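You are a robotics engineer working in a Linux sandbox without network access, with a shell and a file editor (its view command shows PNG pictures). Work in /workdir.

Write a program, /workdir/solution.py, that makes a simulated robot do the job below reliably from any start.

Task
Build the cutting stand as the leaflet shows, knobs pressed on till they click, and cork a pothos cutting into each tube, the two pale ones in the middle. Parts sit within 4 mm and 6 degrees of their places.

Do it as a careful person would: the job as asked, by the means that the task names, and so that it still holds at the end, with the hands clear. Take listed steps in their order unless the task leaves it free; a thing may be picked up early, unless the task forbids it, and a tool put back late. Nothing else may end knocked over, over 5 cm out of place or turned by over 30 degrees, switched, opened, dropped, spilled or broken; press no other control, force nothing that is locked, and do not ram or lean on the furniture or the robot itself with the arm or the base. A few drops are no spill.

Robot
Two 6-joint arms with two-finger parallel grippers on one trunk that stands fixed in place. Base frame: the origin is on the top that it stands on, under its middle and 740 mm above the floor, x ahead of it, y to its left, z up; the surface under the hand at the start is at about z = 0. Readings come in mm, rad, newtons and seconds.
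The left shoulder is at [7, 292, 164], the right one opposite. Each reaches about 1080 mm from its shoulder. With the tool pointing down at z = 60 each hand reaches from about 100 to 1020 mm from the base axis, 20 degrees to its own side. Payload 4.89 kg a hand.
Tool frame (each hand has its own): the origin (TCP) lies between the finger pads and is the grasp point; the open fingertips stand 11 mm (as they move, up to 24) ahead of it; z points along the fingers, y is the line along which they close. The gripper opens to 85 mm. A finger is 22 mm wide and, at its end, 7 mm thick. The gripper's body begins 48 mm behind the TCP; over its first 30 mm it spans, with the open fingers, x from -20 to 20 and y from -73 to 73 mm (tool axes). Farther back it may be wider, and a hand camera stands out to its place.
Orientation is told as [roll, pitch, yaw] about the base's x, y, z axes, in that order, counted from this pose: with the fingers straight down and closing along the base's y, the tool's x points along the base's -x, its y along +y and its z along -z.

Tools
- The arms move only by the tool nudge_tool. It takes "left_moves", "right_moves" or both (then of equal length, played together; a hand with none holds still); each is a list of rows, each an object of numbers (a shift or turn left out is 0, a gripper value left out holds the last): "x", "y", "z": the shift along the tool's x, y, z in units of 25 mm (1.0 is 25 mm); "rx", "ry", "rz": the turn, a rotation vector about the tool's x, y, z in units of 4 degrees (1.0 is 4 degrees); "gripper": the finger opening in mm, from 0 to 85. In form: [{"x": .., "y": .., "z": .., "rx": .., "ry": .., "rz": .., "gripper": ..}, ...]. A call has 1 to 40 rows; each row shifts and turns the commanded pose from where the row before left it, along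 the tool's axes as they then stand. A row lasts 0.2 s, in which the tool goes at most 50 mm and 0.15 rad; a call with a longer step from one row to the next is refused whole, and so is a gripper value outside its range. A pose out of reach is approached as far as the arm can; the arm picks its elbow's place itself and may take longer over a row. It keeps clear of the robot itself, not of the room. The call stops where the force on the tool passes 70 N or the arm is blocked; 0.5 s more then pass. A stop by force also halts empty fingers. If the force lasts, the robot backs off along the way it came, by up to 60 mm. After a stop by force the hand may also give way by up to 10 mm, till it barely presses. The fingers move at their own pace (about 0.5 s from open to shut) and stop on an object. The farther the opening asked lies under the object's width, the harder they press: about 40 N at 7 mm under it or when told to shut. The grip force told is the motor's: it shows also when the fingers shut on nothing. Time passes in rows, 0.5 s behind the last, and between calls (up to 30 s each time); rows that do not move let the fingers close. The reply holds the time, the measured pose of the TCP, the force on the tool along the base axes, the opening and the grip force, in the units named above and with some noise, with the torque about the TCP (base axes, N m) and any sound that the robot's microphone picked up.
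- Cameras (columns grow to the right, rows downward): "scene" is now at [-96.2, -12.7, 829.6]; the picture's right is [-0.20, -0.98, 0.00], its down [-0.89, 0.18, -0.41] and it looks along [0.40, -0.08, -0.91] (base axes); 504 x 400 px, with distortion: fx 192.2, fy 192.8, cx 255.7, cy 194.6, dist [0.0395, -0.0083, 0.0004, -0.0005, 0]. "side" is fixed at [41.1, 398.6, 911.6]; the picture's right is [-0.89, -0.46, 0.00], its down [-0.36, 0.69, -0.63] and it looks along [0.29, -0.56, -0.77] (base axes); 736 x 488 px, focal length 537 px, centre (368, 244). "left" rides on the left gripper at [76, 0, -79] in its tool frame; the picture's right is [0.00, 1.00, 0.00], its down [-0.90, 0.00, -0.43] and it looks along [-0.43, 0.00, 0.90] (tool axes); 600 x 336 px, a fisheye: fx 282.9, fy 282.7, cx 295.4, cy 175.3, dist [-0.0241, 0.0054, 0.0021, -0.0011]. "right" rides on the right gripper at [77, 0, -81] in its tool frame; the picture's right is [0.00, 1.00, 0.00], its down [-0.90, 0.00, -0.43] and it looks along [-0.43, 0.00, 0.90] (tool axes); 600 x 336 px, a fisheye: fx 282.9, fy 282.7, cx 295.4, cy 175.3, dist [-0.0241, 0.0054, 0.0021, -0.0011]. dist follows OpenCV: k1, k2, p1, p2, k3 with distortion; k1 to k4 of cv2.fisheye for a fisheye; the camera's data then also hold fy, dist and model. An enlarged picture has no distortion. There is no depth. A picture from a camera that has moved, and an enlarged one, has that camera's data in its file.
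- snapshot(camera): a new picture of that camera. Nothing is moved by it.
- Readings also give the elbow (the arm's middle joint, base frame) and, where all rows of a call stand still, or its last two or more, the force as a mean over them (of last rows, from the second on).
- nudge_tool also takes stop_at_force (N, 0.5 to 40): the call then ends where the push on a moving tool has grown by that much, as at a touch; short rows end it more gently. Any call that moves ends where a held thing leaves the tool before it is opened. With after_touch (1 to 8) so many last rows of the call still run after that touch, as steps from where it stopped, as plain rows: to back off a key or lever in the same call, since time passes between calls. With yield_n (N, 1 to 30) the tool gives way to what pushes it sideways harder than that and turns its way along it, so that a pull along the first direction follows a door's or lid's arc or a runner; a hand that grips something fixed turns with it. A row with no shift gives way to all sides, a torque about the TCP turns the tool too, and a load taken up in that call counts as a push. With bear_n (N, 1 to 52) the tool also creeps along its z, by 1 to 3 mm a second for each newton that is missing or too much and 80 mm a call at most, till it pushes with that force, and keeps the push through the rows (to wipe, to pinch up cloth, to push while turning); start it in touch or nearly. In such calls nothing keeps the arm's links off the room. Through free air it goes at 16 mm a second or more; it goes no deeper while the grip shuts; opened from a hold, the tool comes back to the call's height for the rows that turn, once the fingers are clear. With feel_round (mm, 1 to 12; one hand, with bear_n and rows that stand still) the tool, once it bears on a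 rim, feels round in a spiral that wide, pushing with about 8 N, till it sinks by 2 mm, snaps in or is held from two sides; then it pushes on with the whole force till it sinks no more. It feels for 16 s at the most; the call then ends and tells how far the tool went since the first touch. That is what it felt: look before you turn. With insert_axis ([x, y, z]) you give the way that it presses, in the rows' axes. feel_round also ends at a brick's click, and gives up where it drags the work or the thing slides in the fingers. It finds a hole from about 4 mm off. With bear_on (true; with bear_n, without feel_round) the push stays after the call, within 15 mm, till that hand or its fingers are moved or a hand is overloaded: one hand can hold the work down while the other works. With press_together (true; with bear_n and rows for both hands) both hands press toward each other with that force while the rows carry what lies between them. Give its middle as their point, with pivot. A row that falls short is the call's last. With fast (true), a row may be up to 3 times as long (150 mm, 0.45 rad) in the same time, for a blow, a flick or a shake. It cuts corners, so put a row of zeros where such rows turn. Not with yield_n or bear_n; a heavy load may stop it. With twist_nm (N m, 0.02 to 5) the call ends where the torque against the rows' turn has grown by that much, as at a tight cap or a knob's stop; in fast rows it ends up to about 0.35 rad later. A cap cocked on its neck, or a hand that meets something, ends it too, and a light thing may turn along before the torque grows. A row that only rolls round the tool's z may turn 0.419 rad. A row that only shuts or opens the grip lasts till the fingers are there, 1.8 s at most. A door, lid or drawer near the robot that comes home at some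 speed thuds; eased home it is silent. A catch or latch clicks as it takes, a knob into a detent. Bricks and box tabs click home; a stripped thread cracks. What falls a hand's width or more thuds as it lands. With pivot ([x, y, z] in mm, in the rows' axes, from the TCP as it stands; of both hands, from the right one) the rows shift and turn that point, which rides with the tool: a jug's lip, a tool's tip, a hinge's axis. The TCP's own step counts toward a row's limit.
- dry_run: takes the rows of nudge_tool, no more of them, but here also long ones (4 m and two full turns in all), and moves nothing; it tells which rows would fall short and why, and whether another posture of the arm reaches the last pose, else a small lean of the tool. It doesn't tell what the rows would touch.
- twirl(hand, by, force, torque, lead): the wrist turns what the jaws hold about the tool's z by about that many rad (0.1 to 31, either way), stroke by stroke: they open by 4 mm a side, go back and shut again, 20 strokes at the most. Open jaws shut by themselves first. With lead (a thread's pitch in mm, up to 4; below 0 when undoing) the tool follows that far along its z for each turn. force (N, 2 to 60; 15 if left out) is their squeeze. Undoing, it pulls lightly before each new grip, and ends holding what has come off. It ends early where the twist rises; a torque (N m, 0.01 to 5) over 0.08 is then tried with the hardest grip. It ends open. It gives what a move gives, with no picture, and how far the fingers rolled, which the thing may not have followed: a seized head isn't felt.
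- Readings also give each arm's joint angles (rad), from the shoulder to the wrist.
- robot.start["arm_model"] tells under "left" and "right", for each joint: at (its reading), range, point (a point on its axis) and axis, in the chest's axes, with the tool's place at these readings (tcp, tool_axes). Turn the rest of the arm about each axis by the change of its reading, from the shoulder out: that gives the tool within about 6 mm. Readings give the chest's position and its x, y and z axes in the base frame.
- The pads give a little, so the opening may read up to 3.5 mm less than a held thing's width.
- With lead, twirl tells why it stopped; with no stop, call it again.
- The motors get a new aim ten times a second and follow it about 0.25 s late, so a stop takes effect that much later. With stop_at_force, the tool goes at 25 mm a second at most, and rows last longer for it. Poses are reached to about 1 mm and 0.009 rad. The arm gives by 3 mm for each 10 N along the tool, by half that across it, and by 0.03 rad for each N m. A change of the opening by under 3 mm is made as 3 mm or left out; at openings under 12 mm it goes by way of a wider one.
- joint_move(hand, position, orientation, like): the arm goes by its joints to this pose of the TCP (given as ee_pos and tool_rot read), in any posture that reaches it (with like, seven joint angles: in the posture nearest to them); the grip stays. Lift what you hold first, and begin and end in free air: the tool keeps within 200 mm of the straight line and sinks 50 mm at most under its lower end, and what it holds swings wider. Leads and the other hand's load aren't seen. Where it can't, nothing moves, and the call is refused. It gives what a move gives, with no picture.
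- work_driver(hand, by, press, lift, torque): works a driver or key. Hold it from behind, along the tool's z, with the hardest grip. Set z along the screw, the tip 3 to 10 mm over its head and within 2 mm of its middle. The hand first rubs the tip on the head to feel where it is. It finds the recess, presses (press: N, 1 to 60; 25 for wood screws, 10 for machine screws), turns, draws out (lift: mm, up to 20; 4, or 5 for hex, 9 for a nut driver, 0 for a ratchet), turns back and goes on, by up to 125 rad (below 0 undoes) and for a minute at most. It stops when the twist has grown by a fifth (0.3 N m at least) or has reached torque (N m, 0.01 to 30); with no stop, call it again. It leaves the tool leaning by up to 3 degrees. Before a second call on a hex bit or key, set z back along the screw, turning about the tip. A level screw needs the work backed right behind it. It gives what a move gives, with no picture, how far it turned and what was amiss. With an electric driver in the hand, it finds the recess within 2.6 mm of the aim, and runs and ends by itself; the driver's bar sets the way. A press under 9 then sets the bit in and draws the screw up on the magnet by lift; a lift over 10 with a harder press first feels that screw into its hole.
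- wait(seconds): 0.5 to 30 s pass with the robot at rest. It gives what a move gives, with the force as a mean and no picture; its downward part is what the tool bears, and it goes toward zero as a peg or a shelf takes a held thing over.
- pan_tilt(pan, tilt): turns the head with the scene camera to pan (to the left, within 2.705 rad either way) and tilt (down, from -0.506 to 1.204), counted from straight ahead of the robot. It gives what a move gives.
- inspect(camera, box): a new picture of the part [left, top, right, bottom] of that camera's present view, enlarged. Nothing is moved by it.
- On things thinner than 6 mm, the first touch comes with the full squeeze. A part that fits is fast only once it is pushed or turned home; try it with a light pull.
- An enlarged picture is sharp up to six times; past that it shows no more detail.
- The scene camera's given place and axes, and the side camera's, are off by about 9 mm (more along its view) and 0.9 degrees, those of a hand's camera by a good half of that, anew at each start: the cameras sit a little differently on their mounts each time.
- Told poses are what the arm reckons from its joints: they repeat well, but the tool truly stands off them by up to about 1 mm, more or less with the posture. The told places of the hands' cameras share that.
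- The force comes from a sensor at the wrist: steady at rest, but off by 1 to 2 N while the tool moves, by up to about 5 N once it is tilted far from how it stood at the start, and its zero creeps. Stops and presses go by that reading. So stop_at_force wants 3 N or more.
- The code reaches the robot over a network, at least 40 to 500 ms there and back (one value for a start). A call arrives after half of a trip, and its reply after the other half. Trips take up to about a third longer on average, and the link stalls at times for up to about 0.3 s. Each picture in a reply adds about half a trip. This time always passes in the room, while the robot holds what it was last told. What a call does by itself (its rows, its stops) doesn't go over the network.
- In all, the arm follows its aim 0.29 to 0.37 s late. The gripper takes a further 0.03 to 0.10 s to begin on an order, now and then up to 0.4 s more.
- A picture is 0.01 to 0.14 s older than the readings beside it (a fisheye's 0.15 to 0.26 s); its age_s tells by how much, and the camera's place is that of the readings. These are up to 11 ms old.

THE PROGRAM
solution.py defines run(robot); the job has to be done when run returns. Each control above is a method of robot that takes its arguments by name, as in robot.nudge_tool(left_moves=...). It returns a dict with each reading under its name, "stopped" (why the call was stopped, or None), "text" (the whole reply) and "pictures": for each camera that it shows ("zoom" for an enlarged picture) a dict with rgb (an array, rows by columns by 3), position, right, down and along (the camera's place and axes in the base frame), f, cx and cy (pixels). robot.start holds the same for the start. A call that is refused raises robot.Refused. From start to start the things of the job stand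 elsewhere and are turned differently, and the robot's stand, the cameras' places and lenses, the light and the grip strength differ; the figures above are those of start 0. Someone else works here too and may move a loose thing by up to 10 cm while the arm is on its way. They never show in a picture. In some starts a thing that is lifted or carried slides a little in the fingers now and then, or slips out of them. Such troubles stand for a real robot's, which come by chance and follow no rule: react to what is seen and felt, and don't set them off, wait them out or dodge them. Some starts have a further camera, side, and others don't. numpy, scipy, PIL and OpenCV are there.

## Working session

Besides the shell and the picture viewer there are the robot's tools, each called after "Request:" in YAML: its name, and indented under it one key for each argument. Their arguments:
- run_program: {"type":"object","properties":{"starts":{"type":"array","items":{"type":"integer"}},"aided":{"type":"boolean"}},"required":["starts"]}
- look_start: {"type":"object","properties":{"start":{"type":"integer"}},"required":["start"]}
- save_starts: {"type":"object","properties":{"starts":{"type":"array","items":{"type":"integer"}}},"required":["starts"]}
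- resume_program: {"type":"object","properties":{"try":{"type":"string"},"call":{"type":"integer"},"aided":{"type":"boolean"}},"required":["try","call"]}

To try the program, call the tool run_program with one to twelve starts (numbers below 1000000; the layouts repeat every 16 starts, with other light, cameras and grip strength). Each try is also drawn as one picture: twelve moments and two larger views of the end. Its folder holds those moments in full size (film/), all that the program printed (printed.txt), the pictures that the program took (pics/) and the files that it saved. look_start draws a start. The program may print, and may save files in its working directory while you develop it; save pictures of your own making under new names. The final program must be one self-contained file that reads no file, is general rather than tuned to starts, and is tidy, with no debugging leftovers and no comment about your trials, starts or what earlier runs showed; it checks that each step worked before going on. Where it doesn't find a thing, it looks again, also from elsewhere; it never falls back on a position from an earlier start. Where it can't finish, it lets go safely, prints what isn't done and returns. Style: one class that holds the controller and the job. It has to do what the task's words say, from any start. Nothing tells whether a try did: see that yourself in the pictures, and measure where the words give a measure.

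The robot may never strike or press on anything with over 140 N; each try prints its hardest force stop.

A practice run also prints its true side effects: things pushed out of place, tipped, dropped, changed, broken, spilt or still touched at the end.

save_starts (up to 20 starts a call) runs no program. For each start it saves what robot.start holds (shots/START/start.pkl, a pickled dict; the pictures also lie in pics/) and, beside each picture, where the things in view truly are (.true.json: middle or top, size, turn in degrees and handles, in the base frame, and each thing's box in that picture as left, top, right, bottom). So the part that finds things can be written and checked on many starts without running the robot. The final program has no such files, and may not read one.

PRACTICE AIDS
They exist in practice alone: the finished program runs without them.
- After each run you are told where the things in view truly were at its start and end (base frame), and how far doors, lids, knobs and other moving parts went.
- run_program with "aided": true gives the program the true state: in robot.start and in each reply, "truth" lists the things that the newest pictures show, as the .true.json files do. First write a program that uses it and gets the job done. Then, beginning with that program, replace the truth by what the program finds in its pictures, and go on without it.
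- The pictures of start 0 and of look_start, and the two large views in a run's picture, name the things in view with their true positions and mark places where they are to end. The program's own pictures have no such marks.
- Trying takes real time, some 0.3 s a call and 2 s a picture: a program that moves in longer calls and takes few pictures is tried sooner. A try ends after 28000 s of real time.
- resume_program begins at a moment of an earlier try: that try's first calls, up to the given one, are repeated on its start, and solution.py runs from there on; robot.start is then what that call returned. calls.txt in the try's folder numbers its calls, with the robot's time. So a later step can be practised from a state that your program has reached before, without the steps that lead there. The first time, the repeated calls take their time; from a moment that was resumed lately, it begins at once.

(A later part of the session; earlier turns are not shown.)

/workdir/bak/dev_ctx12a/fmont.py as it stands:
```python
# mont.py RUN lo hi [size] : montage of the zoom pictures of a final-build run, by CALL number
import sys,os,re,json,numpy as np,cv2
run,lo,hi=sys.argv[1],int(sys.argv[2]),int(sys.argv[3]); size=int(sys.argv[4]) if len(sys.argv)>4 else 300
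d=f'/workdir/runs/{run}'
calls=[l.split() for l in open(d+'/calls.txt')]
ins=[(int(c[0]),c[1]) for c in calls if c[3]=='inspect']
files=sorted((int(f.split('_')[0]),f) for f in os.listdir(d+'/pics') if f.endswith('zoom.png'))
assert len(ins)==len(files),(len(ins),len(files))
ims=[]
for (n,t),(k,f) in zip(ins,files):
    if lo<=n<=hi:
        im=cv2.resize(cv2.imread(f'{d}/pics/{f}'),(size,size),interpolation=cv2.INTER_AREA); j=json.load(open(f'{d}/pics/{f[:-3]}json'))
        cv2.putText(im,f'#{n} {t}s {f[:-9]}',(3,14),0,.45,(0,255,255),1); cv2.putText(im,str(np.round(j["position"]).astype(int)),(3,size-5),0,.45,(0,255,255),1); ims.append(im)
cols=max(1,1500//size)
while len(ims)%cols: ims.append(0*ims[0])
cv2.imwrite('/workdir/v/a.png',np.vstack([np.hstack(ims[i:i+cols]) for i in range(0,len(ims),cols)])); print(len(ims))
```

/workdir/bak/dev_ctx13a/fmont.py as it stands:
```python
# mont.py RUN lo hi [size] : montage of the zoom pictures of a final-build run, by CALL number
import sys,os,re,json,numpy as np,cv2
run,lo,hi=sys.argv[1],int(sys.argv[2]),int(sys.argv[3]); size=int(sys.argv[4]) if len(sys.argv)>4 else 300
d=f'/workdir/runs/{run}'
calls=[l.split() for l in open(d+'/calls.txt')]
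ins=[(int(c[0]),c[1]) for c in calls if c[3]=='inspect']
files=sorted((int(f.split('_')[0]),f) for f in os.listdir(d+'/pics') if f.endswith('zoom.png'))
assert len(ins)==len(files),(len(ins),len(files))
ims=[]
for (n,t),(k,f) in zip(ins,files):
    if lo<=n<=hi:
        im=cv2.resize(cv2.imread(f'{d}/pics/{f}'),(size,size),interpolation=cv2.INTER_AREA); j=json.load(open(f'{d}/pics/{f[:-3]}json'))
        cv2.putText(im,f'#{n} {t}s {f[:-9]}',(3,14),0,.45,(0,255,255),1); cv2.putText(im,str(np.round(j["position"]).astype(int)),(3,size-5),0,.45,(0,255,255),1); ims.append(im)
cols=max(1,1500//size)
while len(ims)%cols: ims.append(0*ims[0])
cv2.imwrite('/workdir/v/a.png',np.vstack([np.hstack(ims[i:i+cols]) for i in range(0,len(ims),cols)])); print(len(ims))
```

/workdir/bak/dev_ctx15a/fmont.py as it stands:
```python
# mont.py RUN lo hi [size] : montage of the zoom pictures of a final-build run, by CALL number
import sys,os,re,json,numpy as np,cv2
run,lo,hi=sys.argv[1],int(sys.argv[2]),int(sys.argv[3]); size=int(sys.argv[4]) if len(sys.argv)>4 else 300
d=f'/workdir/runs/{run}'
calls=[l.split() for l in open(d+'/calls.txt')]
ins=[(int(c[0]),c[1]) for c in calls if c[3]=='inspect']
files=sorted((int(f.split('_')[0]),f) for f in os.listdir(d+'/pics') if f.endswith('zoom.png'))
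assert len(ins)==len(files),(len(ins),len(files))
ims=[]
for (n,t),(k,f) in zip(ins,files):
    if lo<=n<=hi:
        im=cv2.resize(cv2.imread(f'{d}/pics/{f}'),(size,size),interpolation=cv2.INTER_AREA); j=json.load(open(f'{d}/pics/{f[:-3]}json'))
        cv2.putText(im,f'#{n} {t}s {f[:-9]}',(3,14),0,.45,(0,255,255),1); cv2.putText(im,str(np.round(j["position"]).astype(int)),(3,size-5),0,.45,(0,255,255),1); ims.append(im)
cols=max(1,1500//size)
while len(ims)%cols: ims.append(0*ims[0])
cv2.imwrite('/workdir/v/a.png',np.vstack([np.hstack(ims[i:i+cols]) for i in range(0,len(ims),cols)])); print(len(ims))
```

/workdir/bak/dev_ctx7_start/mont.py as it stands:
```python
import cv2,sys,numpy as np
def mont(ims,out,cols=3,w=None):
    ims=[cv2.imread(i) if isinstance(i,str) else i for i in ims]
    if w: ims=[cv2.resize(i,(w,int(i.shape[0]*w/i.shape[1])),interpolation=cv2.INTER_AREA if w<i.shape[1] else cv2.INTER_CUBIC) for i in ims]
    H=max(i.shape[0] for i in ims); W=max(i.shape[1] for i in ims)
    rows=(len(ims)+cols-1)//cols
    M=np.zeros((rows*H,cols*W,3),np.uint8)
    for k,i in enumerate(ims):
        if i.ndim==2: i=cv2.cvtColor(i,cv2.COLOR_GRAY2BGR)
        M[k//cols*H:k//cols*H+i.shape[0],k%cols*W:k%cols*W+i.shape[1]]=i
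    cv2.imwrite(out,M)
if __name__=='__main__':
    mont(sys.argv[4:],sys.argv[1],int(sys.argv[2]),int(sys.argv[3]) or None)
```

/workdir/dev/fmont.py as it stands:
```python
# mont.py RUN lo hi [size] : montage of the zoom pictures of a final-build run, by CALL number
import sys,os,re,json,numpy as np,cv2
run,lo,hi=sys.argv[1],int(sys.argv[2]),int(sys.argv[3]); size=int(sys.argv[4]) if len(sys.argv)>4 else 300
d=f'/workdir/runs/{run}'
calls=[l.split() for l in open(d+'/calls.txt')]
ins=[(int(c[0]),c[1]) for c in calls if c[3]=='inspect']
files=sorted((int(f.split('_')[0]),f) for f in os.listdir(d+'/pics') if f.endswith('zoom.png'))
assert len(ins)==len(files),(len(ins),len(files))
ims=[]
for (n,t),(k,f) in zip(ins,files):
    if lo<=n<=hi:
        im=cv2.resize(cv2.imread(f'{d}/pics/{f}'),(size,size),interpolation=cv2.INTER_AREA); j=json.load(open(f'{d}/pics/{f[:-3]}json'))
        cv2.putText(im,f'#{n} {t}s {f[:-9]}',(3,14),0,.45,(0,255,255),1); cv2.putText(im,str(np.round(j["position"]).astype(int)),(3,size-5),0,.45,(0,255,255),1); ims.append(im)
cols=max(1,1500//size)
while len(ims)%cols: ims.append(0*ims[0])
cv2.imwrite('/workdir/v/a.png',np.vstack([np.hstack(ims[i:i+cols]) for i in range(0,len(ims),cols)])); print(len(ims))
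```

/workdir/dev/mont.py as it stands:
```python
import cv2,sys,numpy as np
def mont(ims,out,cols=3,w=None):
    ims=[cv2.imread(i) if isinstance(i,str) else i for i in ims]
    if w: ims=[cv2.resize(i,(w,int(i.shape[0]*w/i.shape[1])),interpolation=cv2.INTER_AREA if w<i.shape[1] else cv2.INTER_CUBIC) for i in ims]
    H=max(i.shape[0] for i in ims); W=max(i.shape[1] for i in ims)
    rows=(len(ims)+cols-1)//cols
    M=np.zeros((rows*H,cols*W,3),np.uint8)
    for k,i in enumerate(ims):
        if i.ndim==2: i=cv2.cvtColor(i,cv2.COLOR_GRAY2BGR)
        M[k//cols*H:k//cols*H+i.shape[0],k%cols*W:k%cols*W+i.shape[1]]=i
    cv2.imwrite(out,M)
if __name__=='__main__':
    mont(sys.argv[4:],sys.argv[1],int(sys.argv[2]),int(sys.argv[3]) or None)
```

View /workdir/runs/075_start235/film.png

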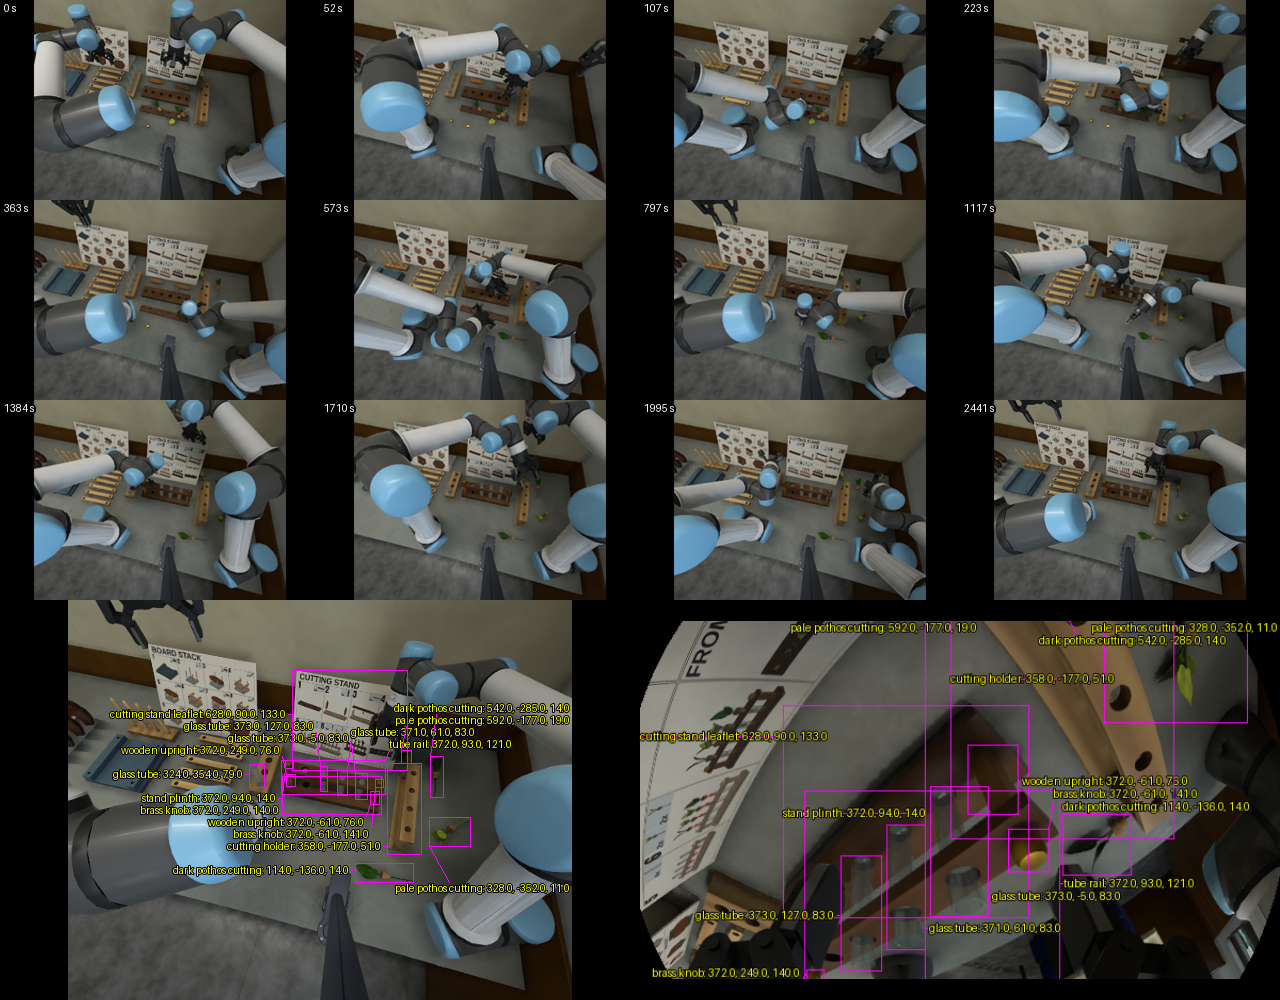

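```bash
cd /workdir; cat dev/p6_look.py; awk '$1>=480{printf "%s%s ", ($4=="inspect"?"I":"n"), ($1%10==0? "[" $1 ":" int($2) "]":"")}' runs/075_start235/calls.txt; grep -n "STEPS" -A6 dev/p3_parts.py | head -20
```

```text
    # ------------------------------------------------------------ what is where

    def add(self, sort, T, shade=None, on=None):
        thing = SimpleNamespace(name=f"{sort} {next(self.numbers)}", sort=sort, kind=KINDS[sort], shade=shade,
                                T=None, on=None, sure=False, tries=0)
        self.things.append(thing)
        self.note(thing, T, on)
        return thing

    def note(self, thing, T, on=None):
        """Keeps where the thing is and what it sits in; what sits in it goes along. T is None while it is held."""
        for rider in self.things:
            if rider.on is thing and T is not None:
                self.note(rider, T @ np.linalg.inv(thing.T) @ rider.T, thing)
        if T is not None and on is None:
            if thing.sort == "cutting":
                T, on = pose(T[:3, 3], axes_along(T[:3, 2], Z)), self.round_stem(T)
                T[2, 3] = max(T[2, 3], HOLDER_HEIGHT * (on is self.holder))
            for stand, seat in self.seats(thing.sort):
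                off = middle_of(thing.kind.shape, T) - middle_of(thing.kind.shape, seat)
                if thing.sort == "knob" and np.linalg.norm(off * (1, 1, 0.6)) < 9:
                    T, on = shifted(seat, off * (1, 1, 0)), stand
                elif T[2, 2] > 0.98 and apart(T, seat)[0] < (9 if thing.sort == "tube" else 3.5):
                    T, on = seat if thing.sort == "tube" else T, stand
        thing.T, thing.on = T, on
        if T is None:
            self.blocks[thing.name] = []
        else:
            self.blocks[thing.name] = cutting_blocks(T) if thing.sort == "cutting" else boxes(thing.kind.shape, T)

    def forget(self, thing, place):
        """Gives the thing up as lost somewhere near this place."""
        log('  FORGET', thing.name, np.round(place))
        self.things = [known for known in self.things if known is not thing]
        self.last_seen[thing.sort] = [np.array(place), *self.last_seen[thing.sort][:2]]
        self.lost.append(thing.sort)
        del self.blocks[thing.name]

    def all_of(self, *sorts):
        return [thing for thing in self.things if thing.sort in sorts]

    def unfitted(self, sort, shade=None):
        """The known things of this sort and shade that aren't part of the stand yet."""
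        return [thing for thing in self.all_of(sort) if thing.on is not self.plinth and shade in (None, thing.shade)]

    def holder_holes(self):
        return [self.holder.T @ pose((x, 0, HOLDER_HEIGHT)) for x in HOLDER_HOLES]

    def tube_mouths(self):
        """Where the corks belong, once the stand is built."""
        return [seat for _, seat in self.seats("cutting") if self.fitted(*STEPS[2][:2])]

    def round_stem(self, T):
        """The holder or the tube in which the stem of a cutting at this pose stands, or None."""
        mouths = [(self.holder, hole) for hole in self.holder_holes()]
        mouths += [(tube, tube.T @ pose(145 * Z)) for tube in self.all_of("tube") if tube.on]
        stem = carry(T, np.outer(np.arange(-85, 5, 5), Z))
        return next((stand for stand, mouth in mouths
                     if T[2, 2] > 0.4 and np.linalg.norm(stem - mouth[:3, 3], axis=1).min() < 14), None)

    def seats(self, sort):
        """Where a thing of this sort can sit in the plinth or the rack, as (the stand, the pose)."""
        return ([(self.plinth, self.plinth.T @ seat) for step, seat, _ in STEPS if step == sort]
                + [(self.rack, self.rack.T @ pose((x, 0, 6))) for x in RACK_HOLES if sort == "tube"])

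    # ------------------------------------------------------------ looking

    def screens(self, without=(), leaves=False):
        """The blocks that hide what lies behind them."""
        return [b for name, blocks in self.blocks.items() if name not in without
                and name.split()[0] not in ("top", "unseen", "walls", "guard", "tube")
                for b in (blocks[:-1] if name.startswith("cutting") and not leaves else blocks)]

    def shoot(self, hand, without=()):
        """A picture from a hand's camera, as a view in which the robot and the known things hide what they cover."""
        picture = self.robot.inspect(camera=hand, box=ZOOM)["pictures"]["zoom"]
        hidden = []
        for side in HANDS:
            centres, radii = arm_balls(arm_rods(self.arms[side], arm_at(self.arms[side], self.joints(side)[None])[1]))
            opening = min(self.width(side), 85)
            balls = np.vstack([pad_balls(opening), hand_balls(opening)[7 * (side == hand):]])
            hidden += [np.column_stack([centres[0], radii + 12])[:-4 if side == hand else None],
                       np.column_stack([carry(self.tool(side), balls[:, :3]), balls[:, 3] + 2])]
        view = make_view(picture, self.eye[hand], hidden)
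        veil(view, self.screens(without))
        return view

    def tool_for_view(self, hand, target, distance, yaw, lean=0.0, heading=0.0):
        """The tool pose from which the camera looks at the target, leaning by that much from straight down."""
        axes = turn(Z, heading) @ turn(Y, lean) @ turn(Z, yaw - heading) @ np.column_stack([Y, X, -Z])
        return pose(np.asarray(target, float) - distance * axes[:, 2], axes) @ np.linalg.inv(self.mount[hand])

    def viewpoints(self, hand, points, distance, without):
        """Tool poses with a view of the points: the poses, the directions of view and how good each view is."""
        target, arm = points.mean(0), self.arms[hand]
        slants = [(0, 0), *itertools.product((22, 42, 60, 76), range(0, 360, 30))]
        options = np.array([(far, yaw, *slant) for far in (0, 70, 160) for yaw in range(0, 360, 45) for slant in slants])
        poses = np.stack([self.tool_for_view(hand, target, distance + far, *rest) for far, *rest in options])
        free = self.room_at(hand, poses, np.vstack([pad_balls(85), hand_balls(85)]), self.obstacles_for(hand)) > 25
        poses, options = poses[free], options[free]
        eyes, Q = (poses @ self.mount[hand])[:, :3, 3], joints_for(arm, poses)[0]
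        centres, radii = arm_balls(arm_rods(arm, arm_at(arm, Q)[1])[:4])
        screens = self.screens(without, True) + self.arm_blocks(other(hand), self.rest[other(hand)])[:7]
        seen = np.zeros(len(poses))
        if len(self.load[other(hand)]):
            screens += ball_blocks(self.tool(other(hand)), hand_balls(self.width(other(hand)))[::2], 2)
        for point in points:
            seen += (hits(point, eyes - point, screens) > 1) & (rod_gap(centres, radii, eyes, point + 0 * eyes, 10) > 0)
        return poses, unit(target - eyes), seen / len(points) - options[:, 0] / 900 - (options[:, 2] / 130) ** 2

    def look(self, hand, points, count, distance=200, without=(), views=(), axis=0 * Z):
        """Adds views of the points, from well spread places, up to count; the other hand helps where this one can't.

        The views of a thin thing with this axis are across it, and spread round it.
        """
        views, across = list(views), np.eye(3) - np.outer(axis, axis)
        for side in (hand, other(hand)):
            if len(views) >= count or len(self.load[side]) or side != hand and len(views) > 1:
                continue
            poses, ways, merit = self.viewpoints(side, points, distance, without)
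            Q, merit = joints_for(self.arms[side], poses)[0], merit - 0.7 * (ways @ axis) ** 2
            for _ in range(count + 10):
                if len(views) == count or not np.any(merit > 0):
                    break
                spreads = [90 - np.abs(angle_between(ways @ across, view.told[:3, 2] @ across) - 90) for view in views]
                spread = np.min([*spreads, np.full(len(ways), 60)], 0)
                best = np.argmax(merit + spread / 70 - 0.06 * np.abs(Q - self.joints(side)).max(1) - 9 * (merit <= 0))
                if self.travel(side, poses[best], 85, tries=12):
                    views.append(self.shoot(side, without))
                    merit[angle_between(ways, ways[best]) < 12] = 0
                else:
                    merit[np.abs(Q - Q[best]).max(1) < 0.5] = 0
        return views

    def look_at(self, hand, thing, count, views=()):
        """Adds close views of the thing, up to count."""
        distance = 300 if np.ptp(thing.kind.balls[:, 0]) > 150 else 190
        axis = thing.T[:3, 2] * (thing.sort in ("cutting", "tube"))
        return self.look(hand, self.marks_of(thing), count, distance, [thing.name], views, axis)

    # ------------------------------------------------------------ finding

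    def survey(self):
        """Looks over the whole top with both hands, sets their cameras right and notes all that they show."""
        stations = {"right": ((230, -330, 520, 30), (460, -330, 520, 0), (200, -90, 520, 40), (450, -70, 520, 0),
                              (300, -20, 400, -75), (300, -20, 380, 90)),
                    "left": ((430, 100, 520, 0), (400, 320, 520, 0), (170, 220, 520, -40), (300, 20, 400, 75),
                             (300, 20, 380, -90))}
        seen = {hand: [] for hand in HANDS}
        for hand in HANDS[::-1]:
            for x, y, distance, yaw in stations[hand]:
                if any(self.travel(hand, self.tool_for_view(hand, (x, y, 0), distance, yaw + by), 85) for by in (0, 30, -30, 90)):
                    seen[hand].append(self.shoot(hand))
                if seen["right"] and len(self.blocks["unseen"]) < 3:
                    self.blocks["unseen"].append(block(matches(HOLDER, seen["right"])[0][1], (165, 45, 205)))
                    log('  holder first', fmt(self.blocks["unseen"][-1][0]))
        views = seen["left"] + seen["right"]
        boards = [(shape, matches(shape, views)[0][1]) for shape in (PLINTH, RAIL)]
        for hand in HANDS:
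            boards = list(zip((PLINTH, RAIL), calibrate(self.eye[hand], seen[hand], boards)))
        leaflet = matches(LEAFLET, views, ((380, 680), (-300, 250)), turns=(-15, 15))[0][1]
        self.blocks["leaflet"] = leaflet_blocks(leaflet)
        score, second = matches(LEAFLET, views, ((380, 680), (leaflet[1, 3] + 420, 800)), turns=(-9, 9))[0]
        if score > 0.2:
            self.blocks["other kit"] = other_kit_blocks(second)
        self.holder = self.add("holder", locate(HOLDER, views, 5)[0][1])
        self.rack = self.add("rack", [T for _, T in locate(RACK, views, 5) if apart(T, self.holder.T)[0] > 160][0])
        self.plinth = self.add("plinth", boards[0][1])
        for _, hole in self.seats("tube")[4:]:
            self.add("tube", hole)
        for view in views:
            veil(view, self.screens())
        self.blocks["walls"] = find_walls(views, leaflet[0, 3] + 205)
        rail = self.add("rail", boards[1][1])
        self.blocks["unseen"] = [block(pose((330, -100, 0)), (400, 570, 70)), block(self.holder.T, (160, 50, 205))]
        for hand in HANDS[::-1]:
            seen[hand] += self.look(hand, self.marks_of(self.plinth), 4, 250, [self.plinth.name, rail.name])
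            own = [view for view in seen[hand] if view.eye is self.eye[hand]]
            self.note(self.plinth, calibrate(self.eye[hand], own, boards, (3, 2, 2))[0])
            if hand == "right":
                seen[hand] += self.look(hand, carry(self.holder.T, brick((-130, 0, 130), (-45, 45), [25])), 4, 340)
        views = seen["left"] + seen["right"]
        for sort in ("upright", "knob", "cutting"):
            self.discover(sort, views, TABLE, heights=[0])
        del self.blocks["unseen"][0]
        save_views(views, 'survey')
        for view in views:
            veil(view, self.screens())
        cuttings = [b for cutting in self.all_of("cutting") for b in self.blocks[cutting.name]]
        self.unseen = unseen_share(views) + (gap(CELLS[:, None], np.zeros(1), cuttings) < 50)

    def discover(self, sort, views, area, heights=(0, 28)):
        """Notes the things of this sort that the views show in the area and that aren't known yet."""
        kind = KINDS[sort]
        if sort == "cutting":
            known = [thing.T for thing in self.all_of(sort) if thing.T is not None]
            found = find_cuttings(views, area, known, self.holder_holes(), self.tube_mouths())
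        else:
            found = find_tubes(views, area) if sort == "tube" else locate(kind.shape, views, kind.count, heights, area=area)
        log('  discover', sort, [(round(s, 2), fmt(T)) for s, T in found[:5]])
        for share, T in found:
            shade = shade_of(T, views) if sort == "cutting" else None
            solid = self.obstacles(["unseen", *(cutting.name for cutting in self.all_of("cutting"))])
            apart_from_all = sort == "cutting" or gap(middle_of(kind.shape, T)[None, None], np.zeros(1), solid) > 2
            missing = sum(thing.shade == shade for thing in self.all_of(sort)) < (2 if shade else kind.count)
            if share > (0.25 if sort == "knob" else 0.5) and apart_from_all and missing:
                self.add(sort, T, shade).sure = share > 0.75

    def search(self, sort, enough, looks=14):
        """Looks near the last place of such a thing, on the stand and where the top was seen least, till there is enough."""
        low = self.obstacles(["top", "unseen", *(thing.name for thing in self.all_of("cutting"))])
        need = self.unseen + 0.01 + sum(100 * np.exp(-np.linalg.norm(CELLS - place, axis=1) / 120)
                                        for place in self.last_seen[sort])
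        need *= gap(CELLS[:, None] - np.outer((0, 16), Z), np.zeros(2), low) > 5
        near, views, height = KDTree(CELLS).query_ball_point(CELLS, 75), [], 190 if sort == "tube" else 75
        for turns in range(looks):
            if enough():
                break
            patch = np.array(max(near, key=lambda cells: need[cells].sum()))
            points = CELLS[patch[np.argsort(-need[patch])[:16:2]]]
            if turns == 2 and sort == "cutting" and self.tube_mouths():
                patch, points = [], np.stack(self.tube_mouths())[:, :3, 3]
            log('  search', sort, np.round(points.mean(0)))
            before, middles = self.blocks["unseen"], (points.mean(0), *self.last_seen[sort])
            self.blocks["unseen"] = before + [block(pose(middle * (1, 1, 0)), (200, 200, height)) for middle in middles]
            new = self.look(nearer_hand(points[0]), points + (height - 75) * Z / 3, 3 + (sort == "tube"), 225 + height)
            self.blocks["unseen"] = before
            need *= unseen_share(new)
            need[patch] *= 0.1
            views = views[-9:] + new
            if new:
                self.discover(sort, views, around(points.mean(0), 200))
        return enough()

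    def recover(self):
        """Looks for the things that were given up as lost."""
        while self.lost:
            sort = self.lost.pop()
            self.search(sort, lambda: len(self.all_of(sort)) == KINDS[sort].count, 6)

    def marks_of(self, thing):
        """Points of the thing that a view should show."""
        if thing.sort == "cutting":
            return carry(thing.T, np.outer((-70, -35, 4, 8, 12), Z))
        corners = np.vstack(thing.kind.shape.solids)
        return carry(thing.T, np.linspace(corners.min(0), corners.max(0), 7)[1:-1])

    def refit(self, thing, views):
        """The thing's pose by these views, and how well they agree with it; after a poor fit it is sought close by."""
        shape, place = thing.kind.shape, thing.T[:3, 3]
        others = [known.T for known in self.all_of(thing.sort) if known is not thing and known.T is not None]
        if thing.sort == "knob":
            return fit_knob(thing.T, views)
        if thing.sort == "tube":
            T, share = fit_tube(thing.T, views)
            return tube_at_rest(T), share
        if thing.sort == "cutting":
            T, share = fit_cutting(thing.T, views, firmness=2.0)
            found = [fit_corked(pose(place), views)[::-1]] if thing.on and thing.T[2, 2] > 0.97 else []
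            if thing.on is self.holder:
                found.append(fit_standing(min(self.holder_holes(), key=lambda hole: apart(hole, thing.T)[0]), views)[::-1])
            if max([(share, T), *found], key=lambda match: match[0])[0] < 0.7:
                found += find_cuttings(views, around(place, 60), others)
        else:
            T, share = fit_part(shape, thing.T, views)
            turns = None if shape is UPRIGHT else yaw_of(thing.T) + np.array([-80, 80])
            found = locate(shape, views, 2, area=around(place, 120), turns=turns) if share < 0.85 else []
            found = [(score - 0.1, F) for score, F in found if all(len(distinct(shape, [(1, F), (1, O)])) > 1 for O in others)]
        return max([(share, T), *found], key=lambda match: match[0])[::-1]

    def examine(self, hand, thing):
        """Looks closely at the thing, unless that was just done, and notes where it is. Returns whether it is there."""
        if thing is self.examined:
            return True
        self.examined = thing
        if thing.on is self.rack:
            self.follow(hand, thing.on)
            return True
        views = self.look_at(hand, thing, 2 if thing.sort in ("upright", "rail") else 3)
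        if len(views) < 2:
            return True
        T, share = self.refit(thing, views)
        log('  examine', thing.name, fmt(T), round(share, 2), np.round(apart(T, thing.T), 1))
        if share < (0.35 if thing.sort == "knob" else 0.45):
            self.forget(thing, thing.T[:3, 3])
            if thing.on is self.holder:
                self.follow(hand, self.holder)
            self.discover(thing.sort, views, around(T[:3, 3], 120))
            return False
        self.note(thing, T)
        thing.shade, thing.sure = thing.shade and shade_of(T, views), True
        if thing.sort == "cutting" and len(self.all_of("knob")) < 2:
            self.discover("knob", views, around(T[:3, 3], 80))
        if thing.sort == "knob" and abs(T[2, 2]) < 0.5:
            views = self.look(hand, self.marks_of(thing), 3, 170, [thing.name], axis=np.cross(Z, T[:3, 2])) + views
            self.note(thing, fit_knob(T, views)[0])
        if thing.sort == "tube" and T[2, 2] < 0.9:
            self.tell_ends(hand, thing)
        return True

    def tell_ends(self, hand, tube):
        """Looks closely at both ends of a fallen tube, to note which is its bottom."""
        def rounded(T):
            views = self.look(hand, carry(T, np.outer((-5, 0, 10), Z)), 1, 170, [tube.name], axis=2 * T[:3, 2])
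            save_views(views, f'end{self.robot.n}'); log('  END', self.robot.n, np.round(T[:3].ravel(), 4).tolist())
            return sum(roundness(T, view) for view in views)

        self.note(tube, max((tube.T, other_way_up(tube.T, 145)), key=rounded))

    def follow(self, hand, stand):
        """Looks whether the plinth, the rack or the holder is where it was, and finds it anew if it isn't."""
        views = self.look_at(hand, stand, 2)
        T, share = self.refit(stand, views) if views else (stand.T, 1)
        log('  follow', stand.name, fmt(T), round(share, 2), np.round(apart(T, stand.T), 1))
        if share < 0.5:
            without = [thing.name for thing in self.things if stand is thing or stand is thing.on]
            T, share = self.refit(stand, views + self.look(hand, self.marks_of(stand), 3, 480, without))
            log('  found', stand.name, fmt(T), round(share, 2), np.round(apart(T, stand.T), 1))
        self.note(stand, T)
I[480:1245] n I n I n I n n I n[490:1273] n n n n n n I n I n[500:1292] I n n I n n n n n n[510:1315] n I n I n n n I n I[520:1342] n I n I n I n I n I[530:1371] n I n I n I n I n n[540:1401] I n n n n n n n I n[550:1422] I n I n n I n n n n[560:1440] n n n I n I n I n I[570:1467] n I n I n I n I n I[580:1497] n I n I n I n I n n[590:1529] n I n I n I n I n I[600:1556] n I n I n I n I n I[610:1581] n I n I n I n I n I[620:1611] n I n I n I n I n I[630:1639] n I n I n I n I n I[640:1667] n I n I n n I n I n[650:1693] I n I n I n I n I n[660:1720] I n I n I n I n I n[670:1763] I n I n I n I n I n[680:1788] I n I n I n I n I n[690:1816] I n I n n I n I n I[700:1841] n I n I n I n I n I[710:1875] n I n n I n n n n n[720:1895] n n n I n I n I n I[730:1921] n I n n I n n n n n[740:1940] n n I n I n I n I n[750:1964] I n I n I n I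 n I n[760:1994] I n I n I n I n I n[770:2020] I n I n n I n I n I[780:2047] n I n I n I n I n I[790:2078] n I n I n I n I n I[800:2113] n I n I n I n I n I[810:2140] n I n I n I n I n I[820:2165] n I n I n I n I n I[830:2192] n I n I n I n I n I[840:2211] n I n I n I n I n I[850:2238] n I n I n I n I n I[860:2271] n I n I n I n I n I[870:2304] n I n I n I n I n I[880:2332] n I n I n I n I n I[890:2360] n I n n I n I n I n[900:2396] I n I n I n I n I n[910:2420] I n I n n I n I n I[920:2441] 219:STEPS = ([("upright", pose((x, 0, 28)), None) for x in POSTS[::-1]] + [("rail", pose(113 * Z), None)]
220-         + [("knob", pose((x, 0, 128)), None) for x in POSTS] + [("tube", pose((x, 0, 10)), None) for x in SOCKETS]
221-         + [("cutting", pose((x, 0, 155)), shade) for x, shade in zip(SOCKETS[::-1], ("dark", "pale", "pale", "dark"))])
```

```bash
cd /workdir; python - <<'E'
import os,json,numpy as np
d='runs/075_start235'
calls=[l.split() for l in open(d+'/calls.txt')]
ins=[(int(c[0]),c[1]) for c in calls if c[3]=='inspect']
files=sorted((int(f.split('_')[0]),f) for f in os.listdir(d+'/pics') if f.endswith('zoom.png'))
for (n,t),(k,f) in zip(ins,files):
    if 540<n<800:
        j=json.load(open(f'{d}/pics/{f[:-3]}json')); p=np.array(j['position']); a=np.array(j['along'])
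        g=p+a*(60-p[2])/a[2]
        print(n,int(float(t)),*np.round(p).astype(int),'>',*np.round(g[:2]).astype(int),end=' | ')
E
```

```text
541 1401 245 353 321 > 370 355 | 549 1417 180 272 206 > 402 400 | 551 1422 464 272 208 > 244 399 | 553 1426 322 190 208 > 323 446 | 556 1434 398 355 325 > 274 355 | 564 1449 40 167 364 > 280 305 | 566 1458 281 151 442 > 281 303 | 568 1460 125 305 440 > 280 306 | 570 1467 3 306 364 > 279 304 | 572 1474 78 75 471 > 80 74 | 574 1480 -232 253 261 > 74 77 | 576 1483 -61 314 363 > 79 77 | 578 1486 1 209 440 > 79 74 | 580 1497 194 0 160 > 369 1 | 582 1506 552 114 198 > 350 -4 | 584 1510 308 86 306 > 359 0 | 586 1513 422 -10 316 > 527 -10 | 588 1516 207 -4 259 > 388 -3 | 592 1532 426 -8 308 > 426 -8 | 594 1537 427 -172 214 > 428 95 | 596 1544 426 156 212 > 428 -110 | 598 1551 338 190 440 > 263 322 | 600 1556 538 323 362 > 263 323 | 602 1558 415 323 440 > 262 323 | 604 1562 260 46 364 > 261 316 | 606 1569 463 74 470 > 460 74 | 608 1573 385 209 440 > 461 75 | 610 1581 475 -149 441 > 627 -152 | 612 1585 629 -149 471 > 629 -151 | 614 1591 319 -328 265 > 627 -151 | 616 1595 552 -283 441 > 629 -149 | 618 1604 518 161 296 > 611 160 | 620 1611 659 160 295 > 563 161 | 622 1613 588 160 310 > 585 160 | 624 1622 492 149 356 > 489 149 | 626 1626 348 231 262 > 646 58 | 628 1632 601 84 305 > 407 196 | 630 1639 499 79 470 > 497 79 | 632 1643 499 439 262 > 496 87 | 634 1648 258 218 366 > 491 82 | 636 1655 258 -59 366 > 493 78 | 638 1663 460 442 469 > 458 441 | 640 1667 458 82 264 > 457 433 | 642 1673 598 681 363 > 458 446 | 644 1679 219 303 366 > 454 439 | 647 1687 565 -280 441 > 642 -146 | 649 1690 366 -146 366 > 641 -147 | 651 1694 489 -146 441 > 642 -148 | 653 1699 643 -147 471 > 641 -146 | 655 1710 332 -112 441 > 254 -245 | 657 1714 14 -108 366 > 251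 -246 | 659 1718 177 -113 442 > 253 -245 | 661 1721 254 31 365 > 254 -243 | 663 1737 181 70 441 > 48 148 | 665 1744 48 -235 484 > 48 144 | 667 1751 544 148 343 > 52 149 | 669 1756 296 -282 345 > 52 140 | 671 1764 553 300 439 > 683 376 | 673 1768 328 378 263 > 674 379 | 675 1772 554 456 439 > 683 378 | 677 1775 410 377 365 > 685 379 | 679 1784 500 78 471 > 500 80 | 681 1788 500 438 265 > 500 85 | 683 1793 259 217 364 > 496 82 | 685 1800 260 -60 363 > 499 78 | 687 1808 -104 137 364 > 171 138 | 689 1813 10 420 418 > 170 144 | 691 1816 -176 341 158 > 157 149 | 693 1820 -68 278 365 > 171 142 | 696 1833 619 -156 472 > 617 -158 | 698 1838 308 -336 265 > 614 -162 | 700 1841 379 -18 364 > 618 -156 | 702 1844 463 -157 442 > 618 -157 | 704 1858 286 -38 246 > 370 109 | 706 1863 574 72 236 > 268 72 | 708 1869 155 -40 237 > 418 112 | 710 1875 541 62 208 > 407 63 | 712 1878 496 165 277 > 174 -21 | 715 1887 206 5 256 > 403 97 | 724 1907 284 -49 235 > 363 87 | 726 1911 188 -32 140 > 465 127 | 728 1917 542 -52 224 > 297 91 | 730 1921 541 67 208 > 408 67 | 732 1924 450 111 240 > 175 -45 | 735 1932 284 -64 272 > 359 103 | 743 1946 453 77 471 > 455 78 | 745 1949 453 356 365 > 453 80 | 747 1954 453 -201 364 > 454 74 | 749 1958 588 -1 440 > 456 79 | 751 1964 521 270 441 > 654 349 | 753 1974 578 482 441 > 655 351 | 755 1979 656 347 470 > 653 348 | 757 1982 378 347 365 > 652 349 | 759 1991 670 -170 472 > 671 -169 | 761 1995 360 -349 265 > 669 -171 | 763 1998 394 -169 366 > 671 -172 | 765 2001 537 -248 442 > 672 -171 | 767 2010 296 85 471 > 296 85 | 769 2015 -15 264 264 > 288 89 | 771 2020 56 -55 364 > 295 85 | 773 2024 218 -50 440 > 296 86 | 776 2041 322 379 300 > 321 378 | 778 2044 449 378 252 > 275 378 | 780 2047 393 378 288 > 300 379 | 782 2053 457 88 471 > 457 90 | 784 2059 457 -189 363 > 456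 86 | 786 2063 591 10 440 > 458 90 | 788 2069 568 146 416 > 409 424 | 790 2078 43 216 299 > 401 426 | 792 2086 140 74 441 > 294 76 | 794 2091 484 -34 588 > 296 75 | 796 2100 -15 254 264 > 289 79 | 798 2108 641 -157 472 > 641 -158 | 
```

```bash
cd /workdir; python dev/fmont.py 075_start235 480 596 214
```

```text
49
```

View /workdir/v/a.png

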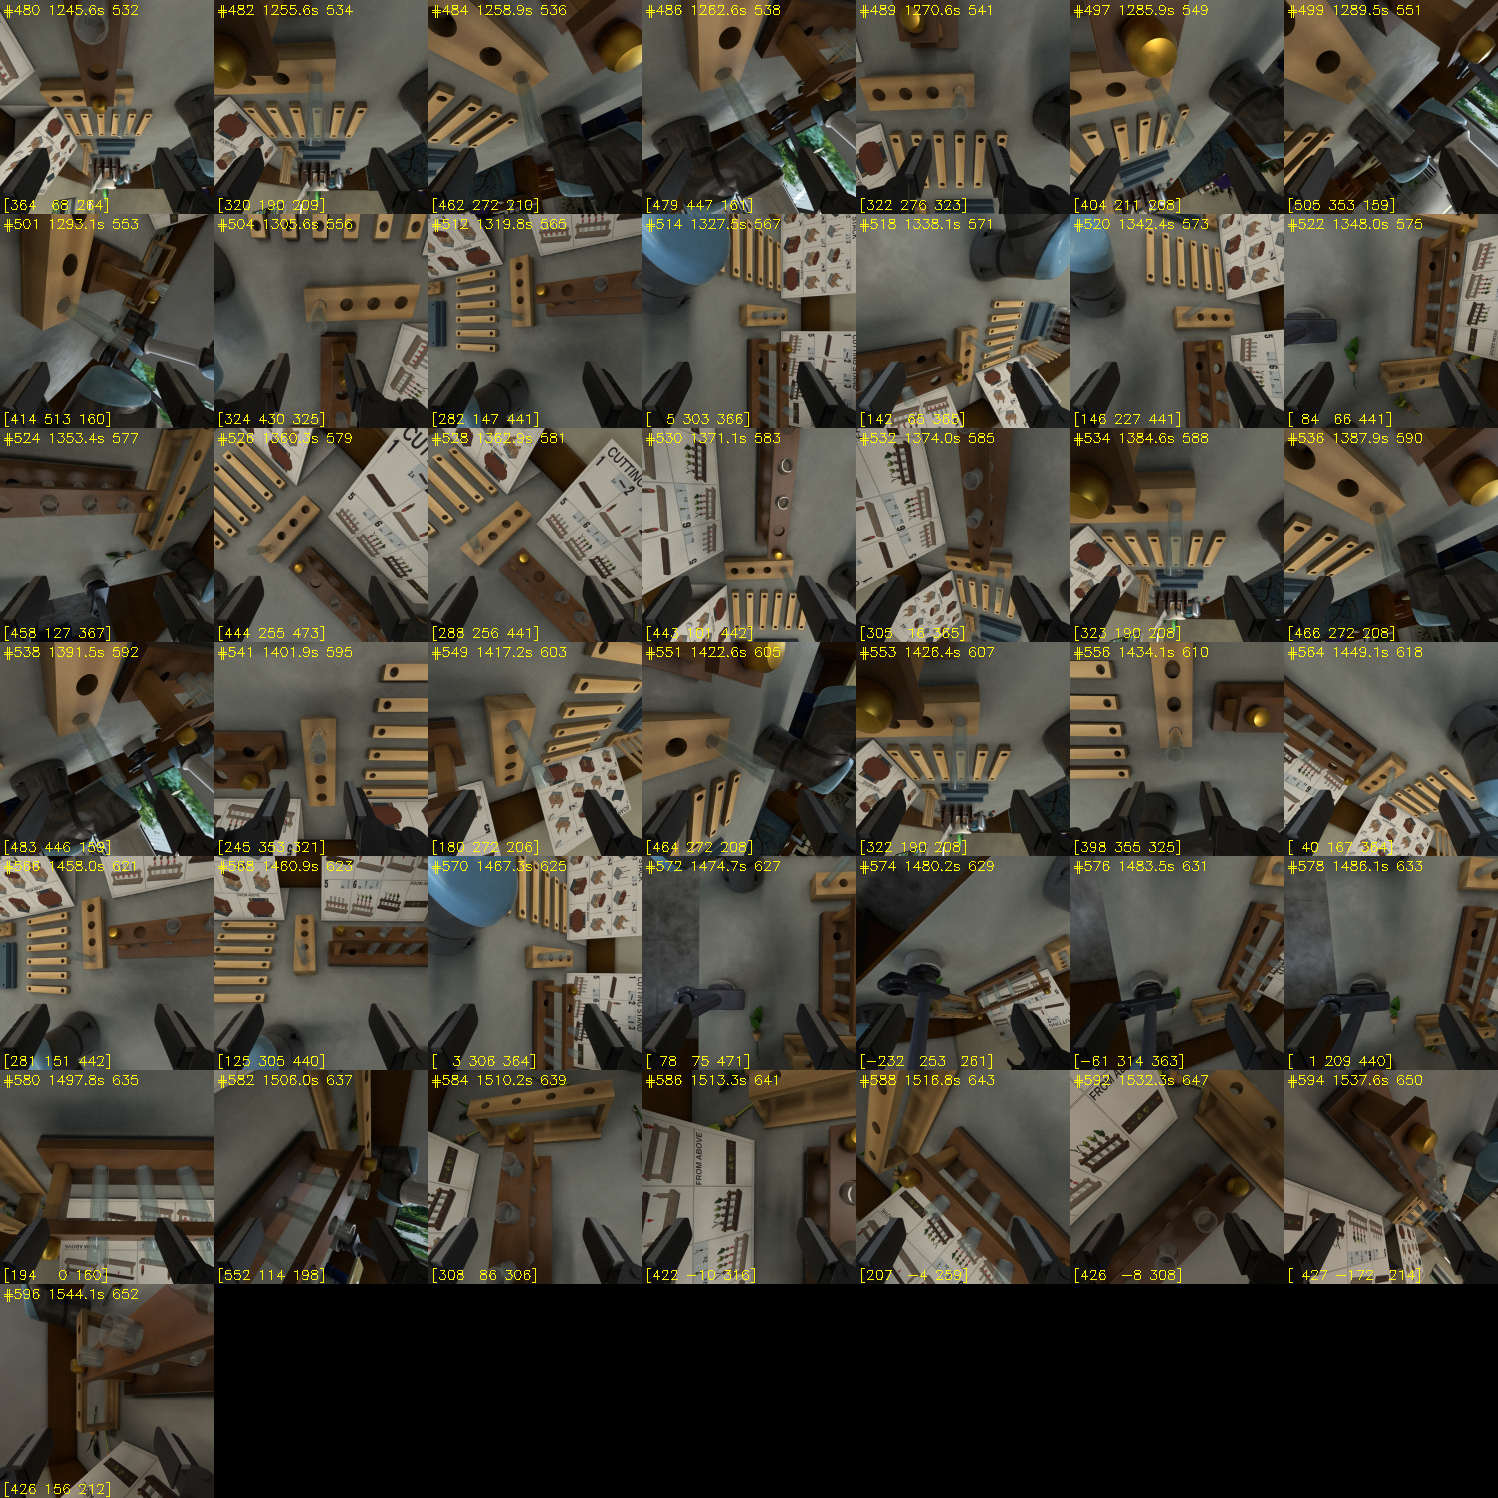

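```bash
cd /workdir; grep -n "def tube_at_rest" -A22 dev/p4_find.py; grep -n "def find_tubes" -A32 dev/p4_find.py; grep -n "def fit_tube" -A28 dev/p4_find.py; grep -n -i "rack\|tube" dev/p3_parts.py; awk '$1>=330&&$1<=490{printf "%s%s ", ($4=="inspect"?"I":"n"), ($1%10==0? "[" $1 ":" int($2) "]":"")}' runs/075_start235/calls.txt; python dev/fmont.py 075_start235 370 482 214
```

```text
155:def tube_at_rest(T):
156-    """Sets a tube that nearly stands upright, and one that nearly lies on the top level."""
157-    middle, axis = middle_of(TUBE, T), T[:3, 2]
158-    if abs(axis[2]) > 0.99:
159-        axis = Z
160-    elif abs(axis[2]) < 0.12 and middle[2] < 17:
161-        middle[2], axis = 12.5, axis * (1, 1, 0)
162-    return pose(middle, axes_along(axis)) @ pose(-72.5 * Z)
163-
164-
165-def tube_matches(views, area):
166-    """Poses of a rod of glass with none round it, in any attitude, as (score, pose), best first."""
167-    wider, spacing = [(low - 80, high + 80) for low, high in area], 2 * CELL
168-    layers = [tint_at(views, "glass", ground(wider, z)[::2, ::2]) for z in np.arange(0, 290, spacing)]
169-    glass = ndimage.uniform_filter(np.stack([value ** 2 * count / (count + 1) * (count > 1) for value, count in layers], 2), 2)
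170-    glass -= 0.8 * ndimage.uniform_filter(glass, 9)
171-    corner, ways, found = np.array([wider[0][0], wider[1][0], 0]) - CELL, directions(1200)[:610], []
172-    for cell in np.argsort(-glass, axis=None)[:3000:2]:
173-        middle = corner + spacing * np.array(np.unravel_index(cell, glass.shape))
174-        way = ways[middle[2] - 72 * ways[:, 2] > -8]
175-        along = read(glass, corner, spacing, middle + way[:, None] * np.arange(-66, 67, 11)[:, None])
176-        score = np.sqrt(np.maximum(along, 0)).mean(1)
177-        if len(way):
182:def find_tubes(views, area):
183-    """The tubes in the area, as (agreement, pose), best first."""
184-    fits = [fit_tube(T, views) for _, T in tube_matches(views, area)[:24]]
185-    return distinct(TUBE, [(share, tube_at_rest(T)) for T, share in fits])
186-
187-
188-def cutting_matches(views, area, top):
189-    """Poses where a cork has a thin green stem on one side and leaves on the other, as (score, pose), best first."""
190-    wider = [(low - 90, high + 90) for low, high in area]
191-    levels, corner = np.arange(0, top + 90, CELL), np.array([wider[0][0], wider[1][0], 0])
192-
193-    def volume(name):
194-        """How well each cube has the colour in all views, in per cent."""
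195-        layers = (tint_at(views, name, ground(wider, z)) for z in levels)
196-        return np.stack([np.int8(100 * value ** 2 * count / (count + 0.5) * (count > 1) + 0.5) for value, count in layers], 2)
197-
198-    green, cork = volume("stem"), ndimage.uniform_filter(volume("cork"), 5)
199-    leafy = ndimage.maximum_filter(ndimage.uniform_filter(green, 3), 7)
200-    thin = ndimage.maximum_filter(np.minimum(green // 2, green - ndimage.uniform_filter(green, 5)), 2)
201-    likely = (cork > 29) & (ndimage.maximum_filter(green, 21) > 30)
202-    likely[1::2] = likely[:, 1::2] = likely[:, :, 1::2] = likely[:, :, :2] = likely[:, :, levels > top] = False
203-    ways, found = directions(1500), []
204-    for middle in corner + CELL * np.argwhere(likely):
205-        way = ways[middle[2] - 90 * ways[:, 2] > -6]
206-        stem = read(thin, corner, CELL, middle - way[:, None] * np.arange(24, 86, 6)[:, None]).mean(1) / 50
207-        leaves = read(leafy, corner, CELL, middle + way[:, None] * np.arange(30, 76, 15)[:, None]).mean(1) / 100
208-        score = np.maximum(stem, 0) * (0.3 + leaves) * read(cork, corner, CELL, middle[None]) / 100
209-        found.append((float(score.max()), pose(middle - 3 * way[score.argmax()], axes_along(way[score.argmax()]))))
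210-    return distinct(CORK, [match for match in found if match[0] > 0.02])
211-
212-
213-def leafiness(T, views):
214-    """How surely there is green where the cutting's leaves should be."""
142:def fit_tube(T, views):
143-    """The pose that lays a tube on the views, and how well they agree with it, from 0 to 1."""
144-    heights = np.arange(-60, 206)
145-    window = np.r_[np.full(10, -1.5), np.full(10, 2), np.ones(126), np.full(10, 2), np.full(10, -1.5)] / 166
146-    for reach in (12, 7, 4):
147-        T, _ = fit(None, T, views, rod_freedom(T), [reach] * 2, tube_marks, 0.3)
148-        ridges = [glass_ridge(T, view, heights, 1) for view in views]
149-        along = sum(np.maximum(ridge.max(1), 0) * seen for ridge, _, _, seen in ridges) / (sum(seen for *_, seen in ridges) + 0.7)
150-        score = np.correlate(along, window)
151-        T = T @ pose((score.argmax() - 50) * Z)
152-    return T, float(min(2.2 * score.max(), 1))
153-
154-
155-def tube_at_rest(T):
156-    """Sets a tube that nearly stands upright, and one that nearly lies on the top level."""
157-    middle, axis = middle_of(TUBE, T), T[:3, 2]
158-    if abs(axis[2]) > 0.99:
159-        axis = Z
160-    elif abs(axis[2]) < 0.12 and middle[2] < 17:
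161-        middle[2], axis = 12.5, axis * (1, 1, 0)
162-    return pose(middle, axes_along(axis)) @ pose(-72.5 * Z)
163-
164-
165-def tube_matches(views, area):
166-    """Poses of a rod of glass with none round it, in any attitude, as (score, pose), best first."""
167-    wider, spacing = [(low - 80, high + 80) for low, high in area], 2 * CELL
168-    layers = [tint_at(views, "glass", ground(wider, z)[::2, ::2]) for z in np.arange(0, 290, spacing)]
169-    glass = ndimage.uniform_filter(np.stack([value ** 2 * count / (count + 1) * (count > 1) for value, count in layers], 2), 2)
170-    glass -= 0.8 * ndimage.uniform_filter(glass, 9)
59:RACK_HOLES = (-84.0, -28.0, 28.0, 84.0)
64:RACK = fixture([brick((-115, 115), (-35, 35), (0, 42))])
74:TUBE = SimpleNamespace(tint="glaze", solids=[lathe((0, 6.5), (2, 10.5), (7, 12.5), (145, 12.5))])
181:TUBE_GRASPS = round_grasps(25, 145) + for_moving([
206:    "plinth": kind(PLINTH), "rack": kind(RACK),
213:    "tube": kind(TUBE, 4, TUBE_GRASPS, ALL_ROUND, entry=118, closing=5, rests=[pose(12.5 * Z, turn(Y, 90))]),
220:         + [("knob", pose((x, 0, 128)), None) for x in POSTS] + [("tube", pose((x, 0, 10)), None) for x in SOCKETS]
n[330:861] n n n n n n n I n I[340:882] n n I n n n n n n n[350:913] I n I n I n I n I n[360:936] I n n I n I n I n I[370:970] n I n I n I n I n I[380:991] n I n I n n I n n n[390:1020] n I n n n n n n n I[400:1042] n I n n I n n n n I[410:1063] n n n n n n n n n n[420:1086] I n I n n I n n n n[430:1108] I n n n n n n n n n[440:1126] n I n I n I n I n I[450:1151] n I n n n n n I n I[460:1181] n I n I n I n I n I[470:1212] n I n I n I n I n I[480:1245] n I n I n I n n I n[490:1273] 42
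```

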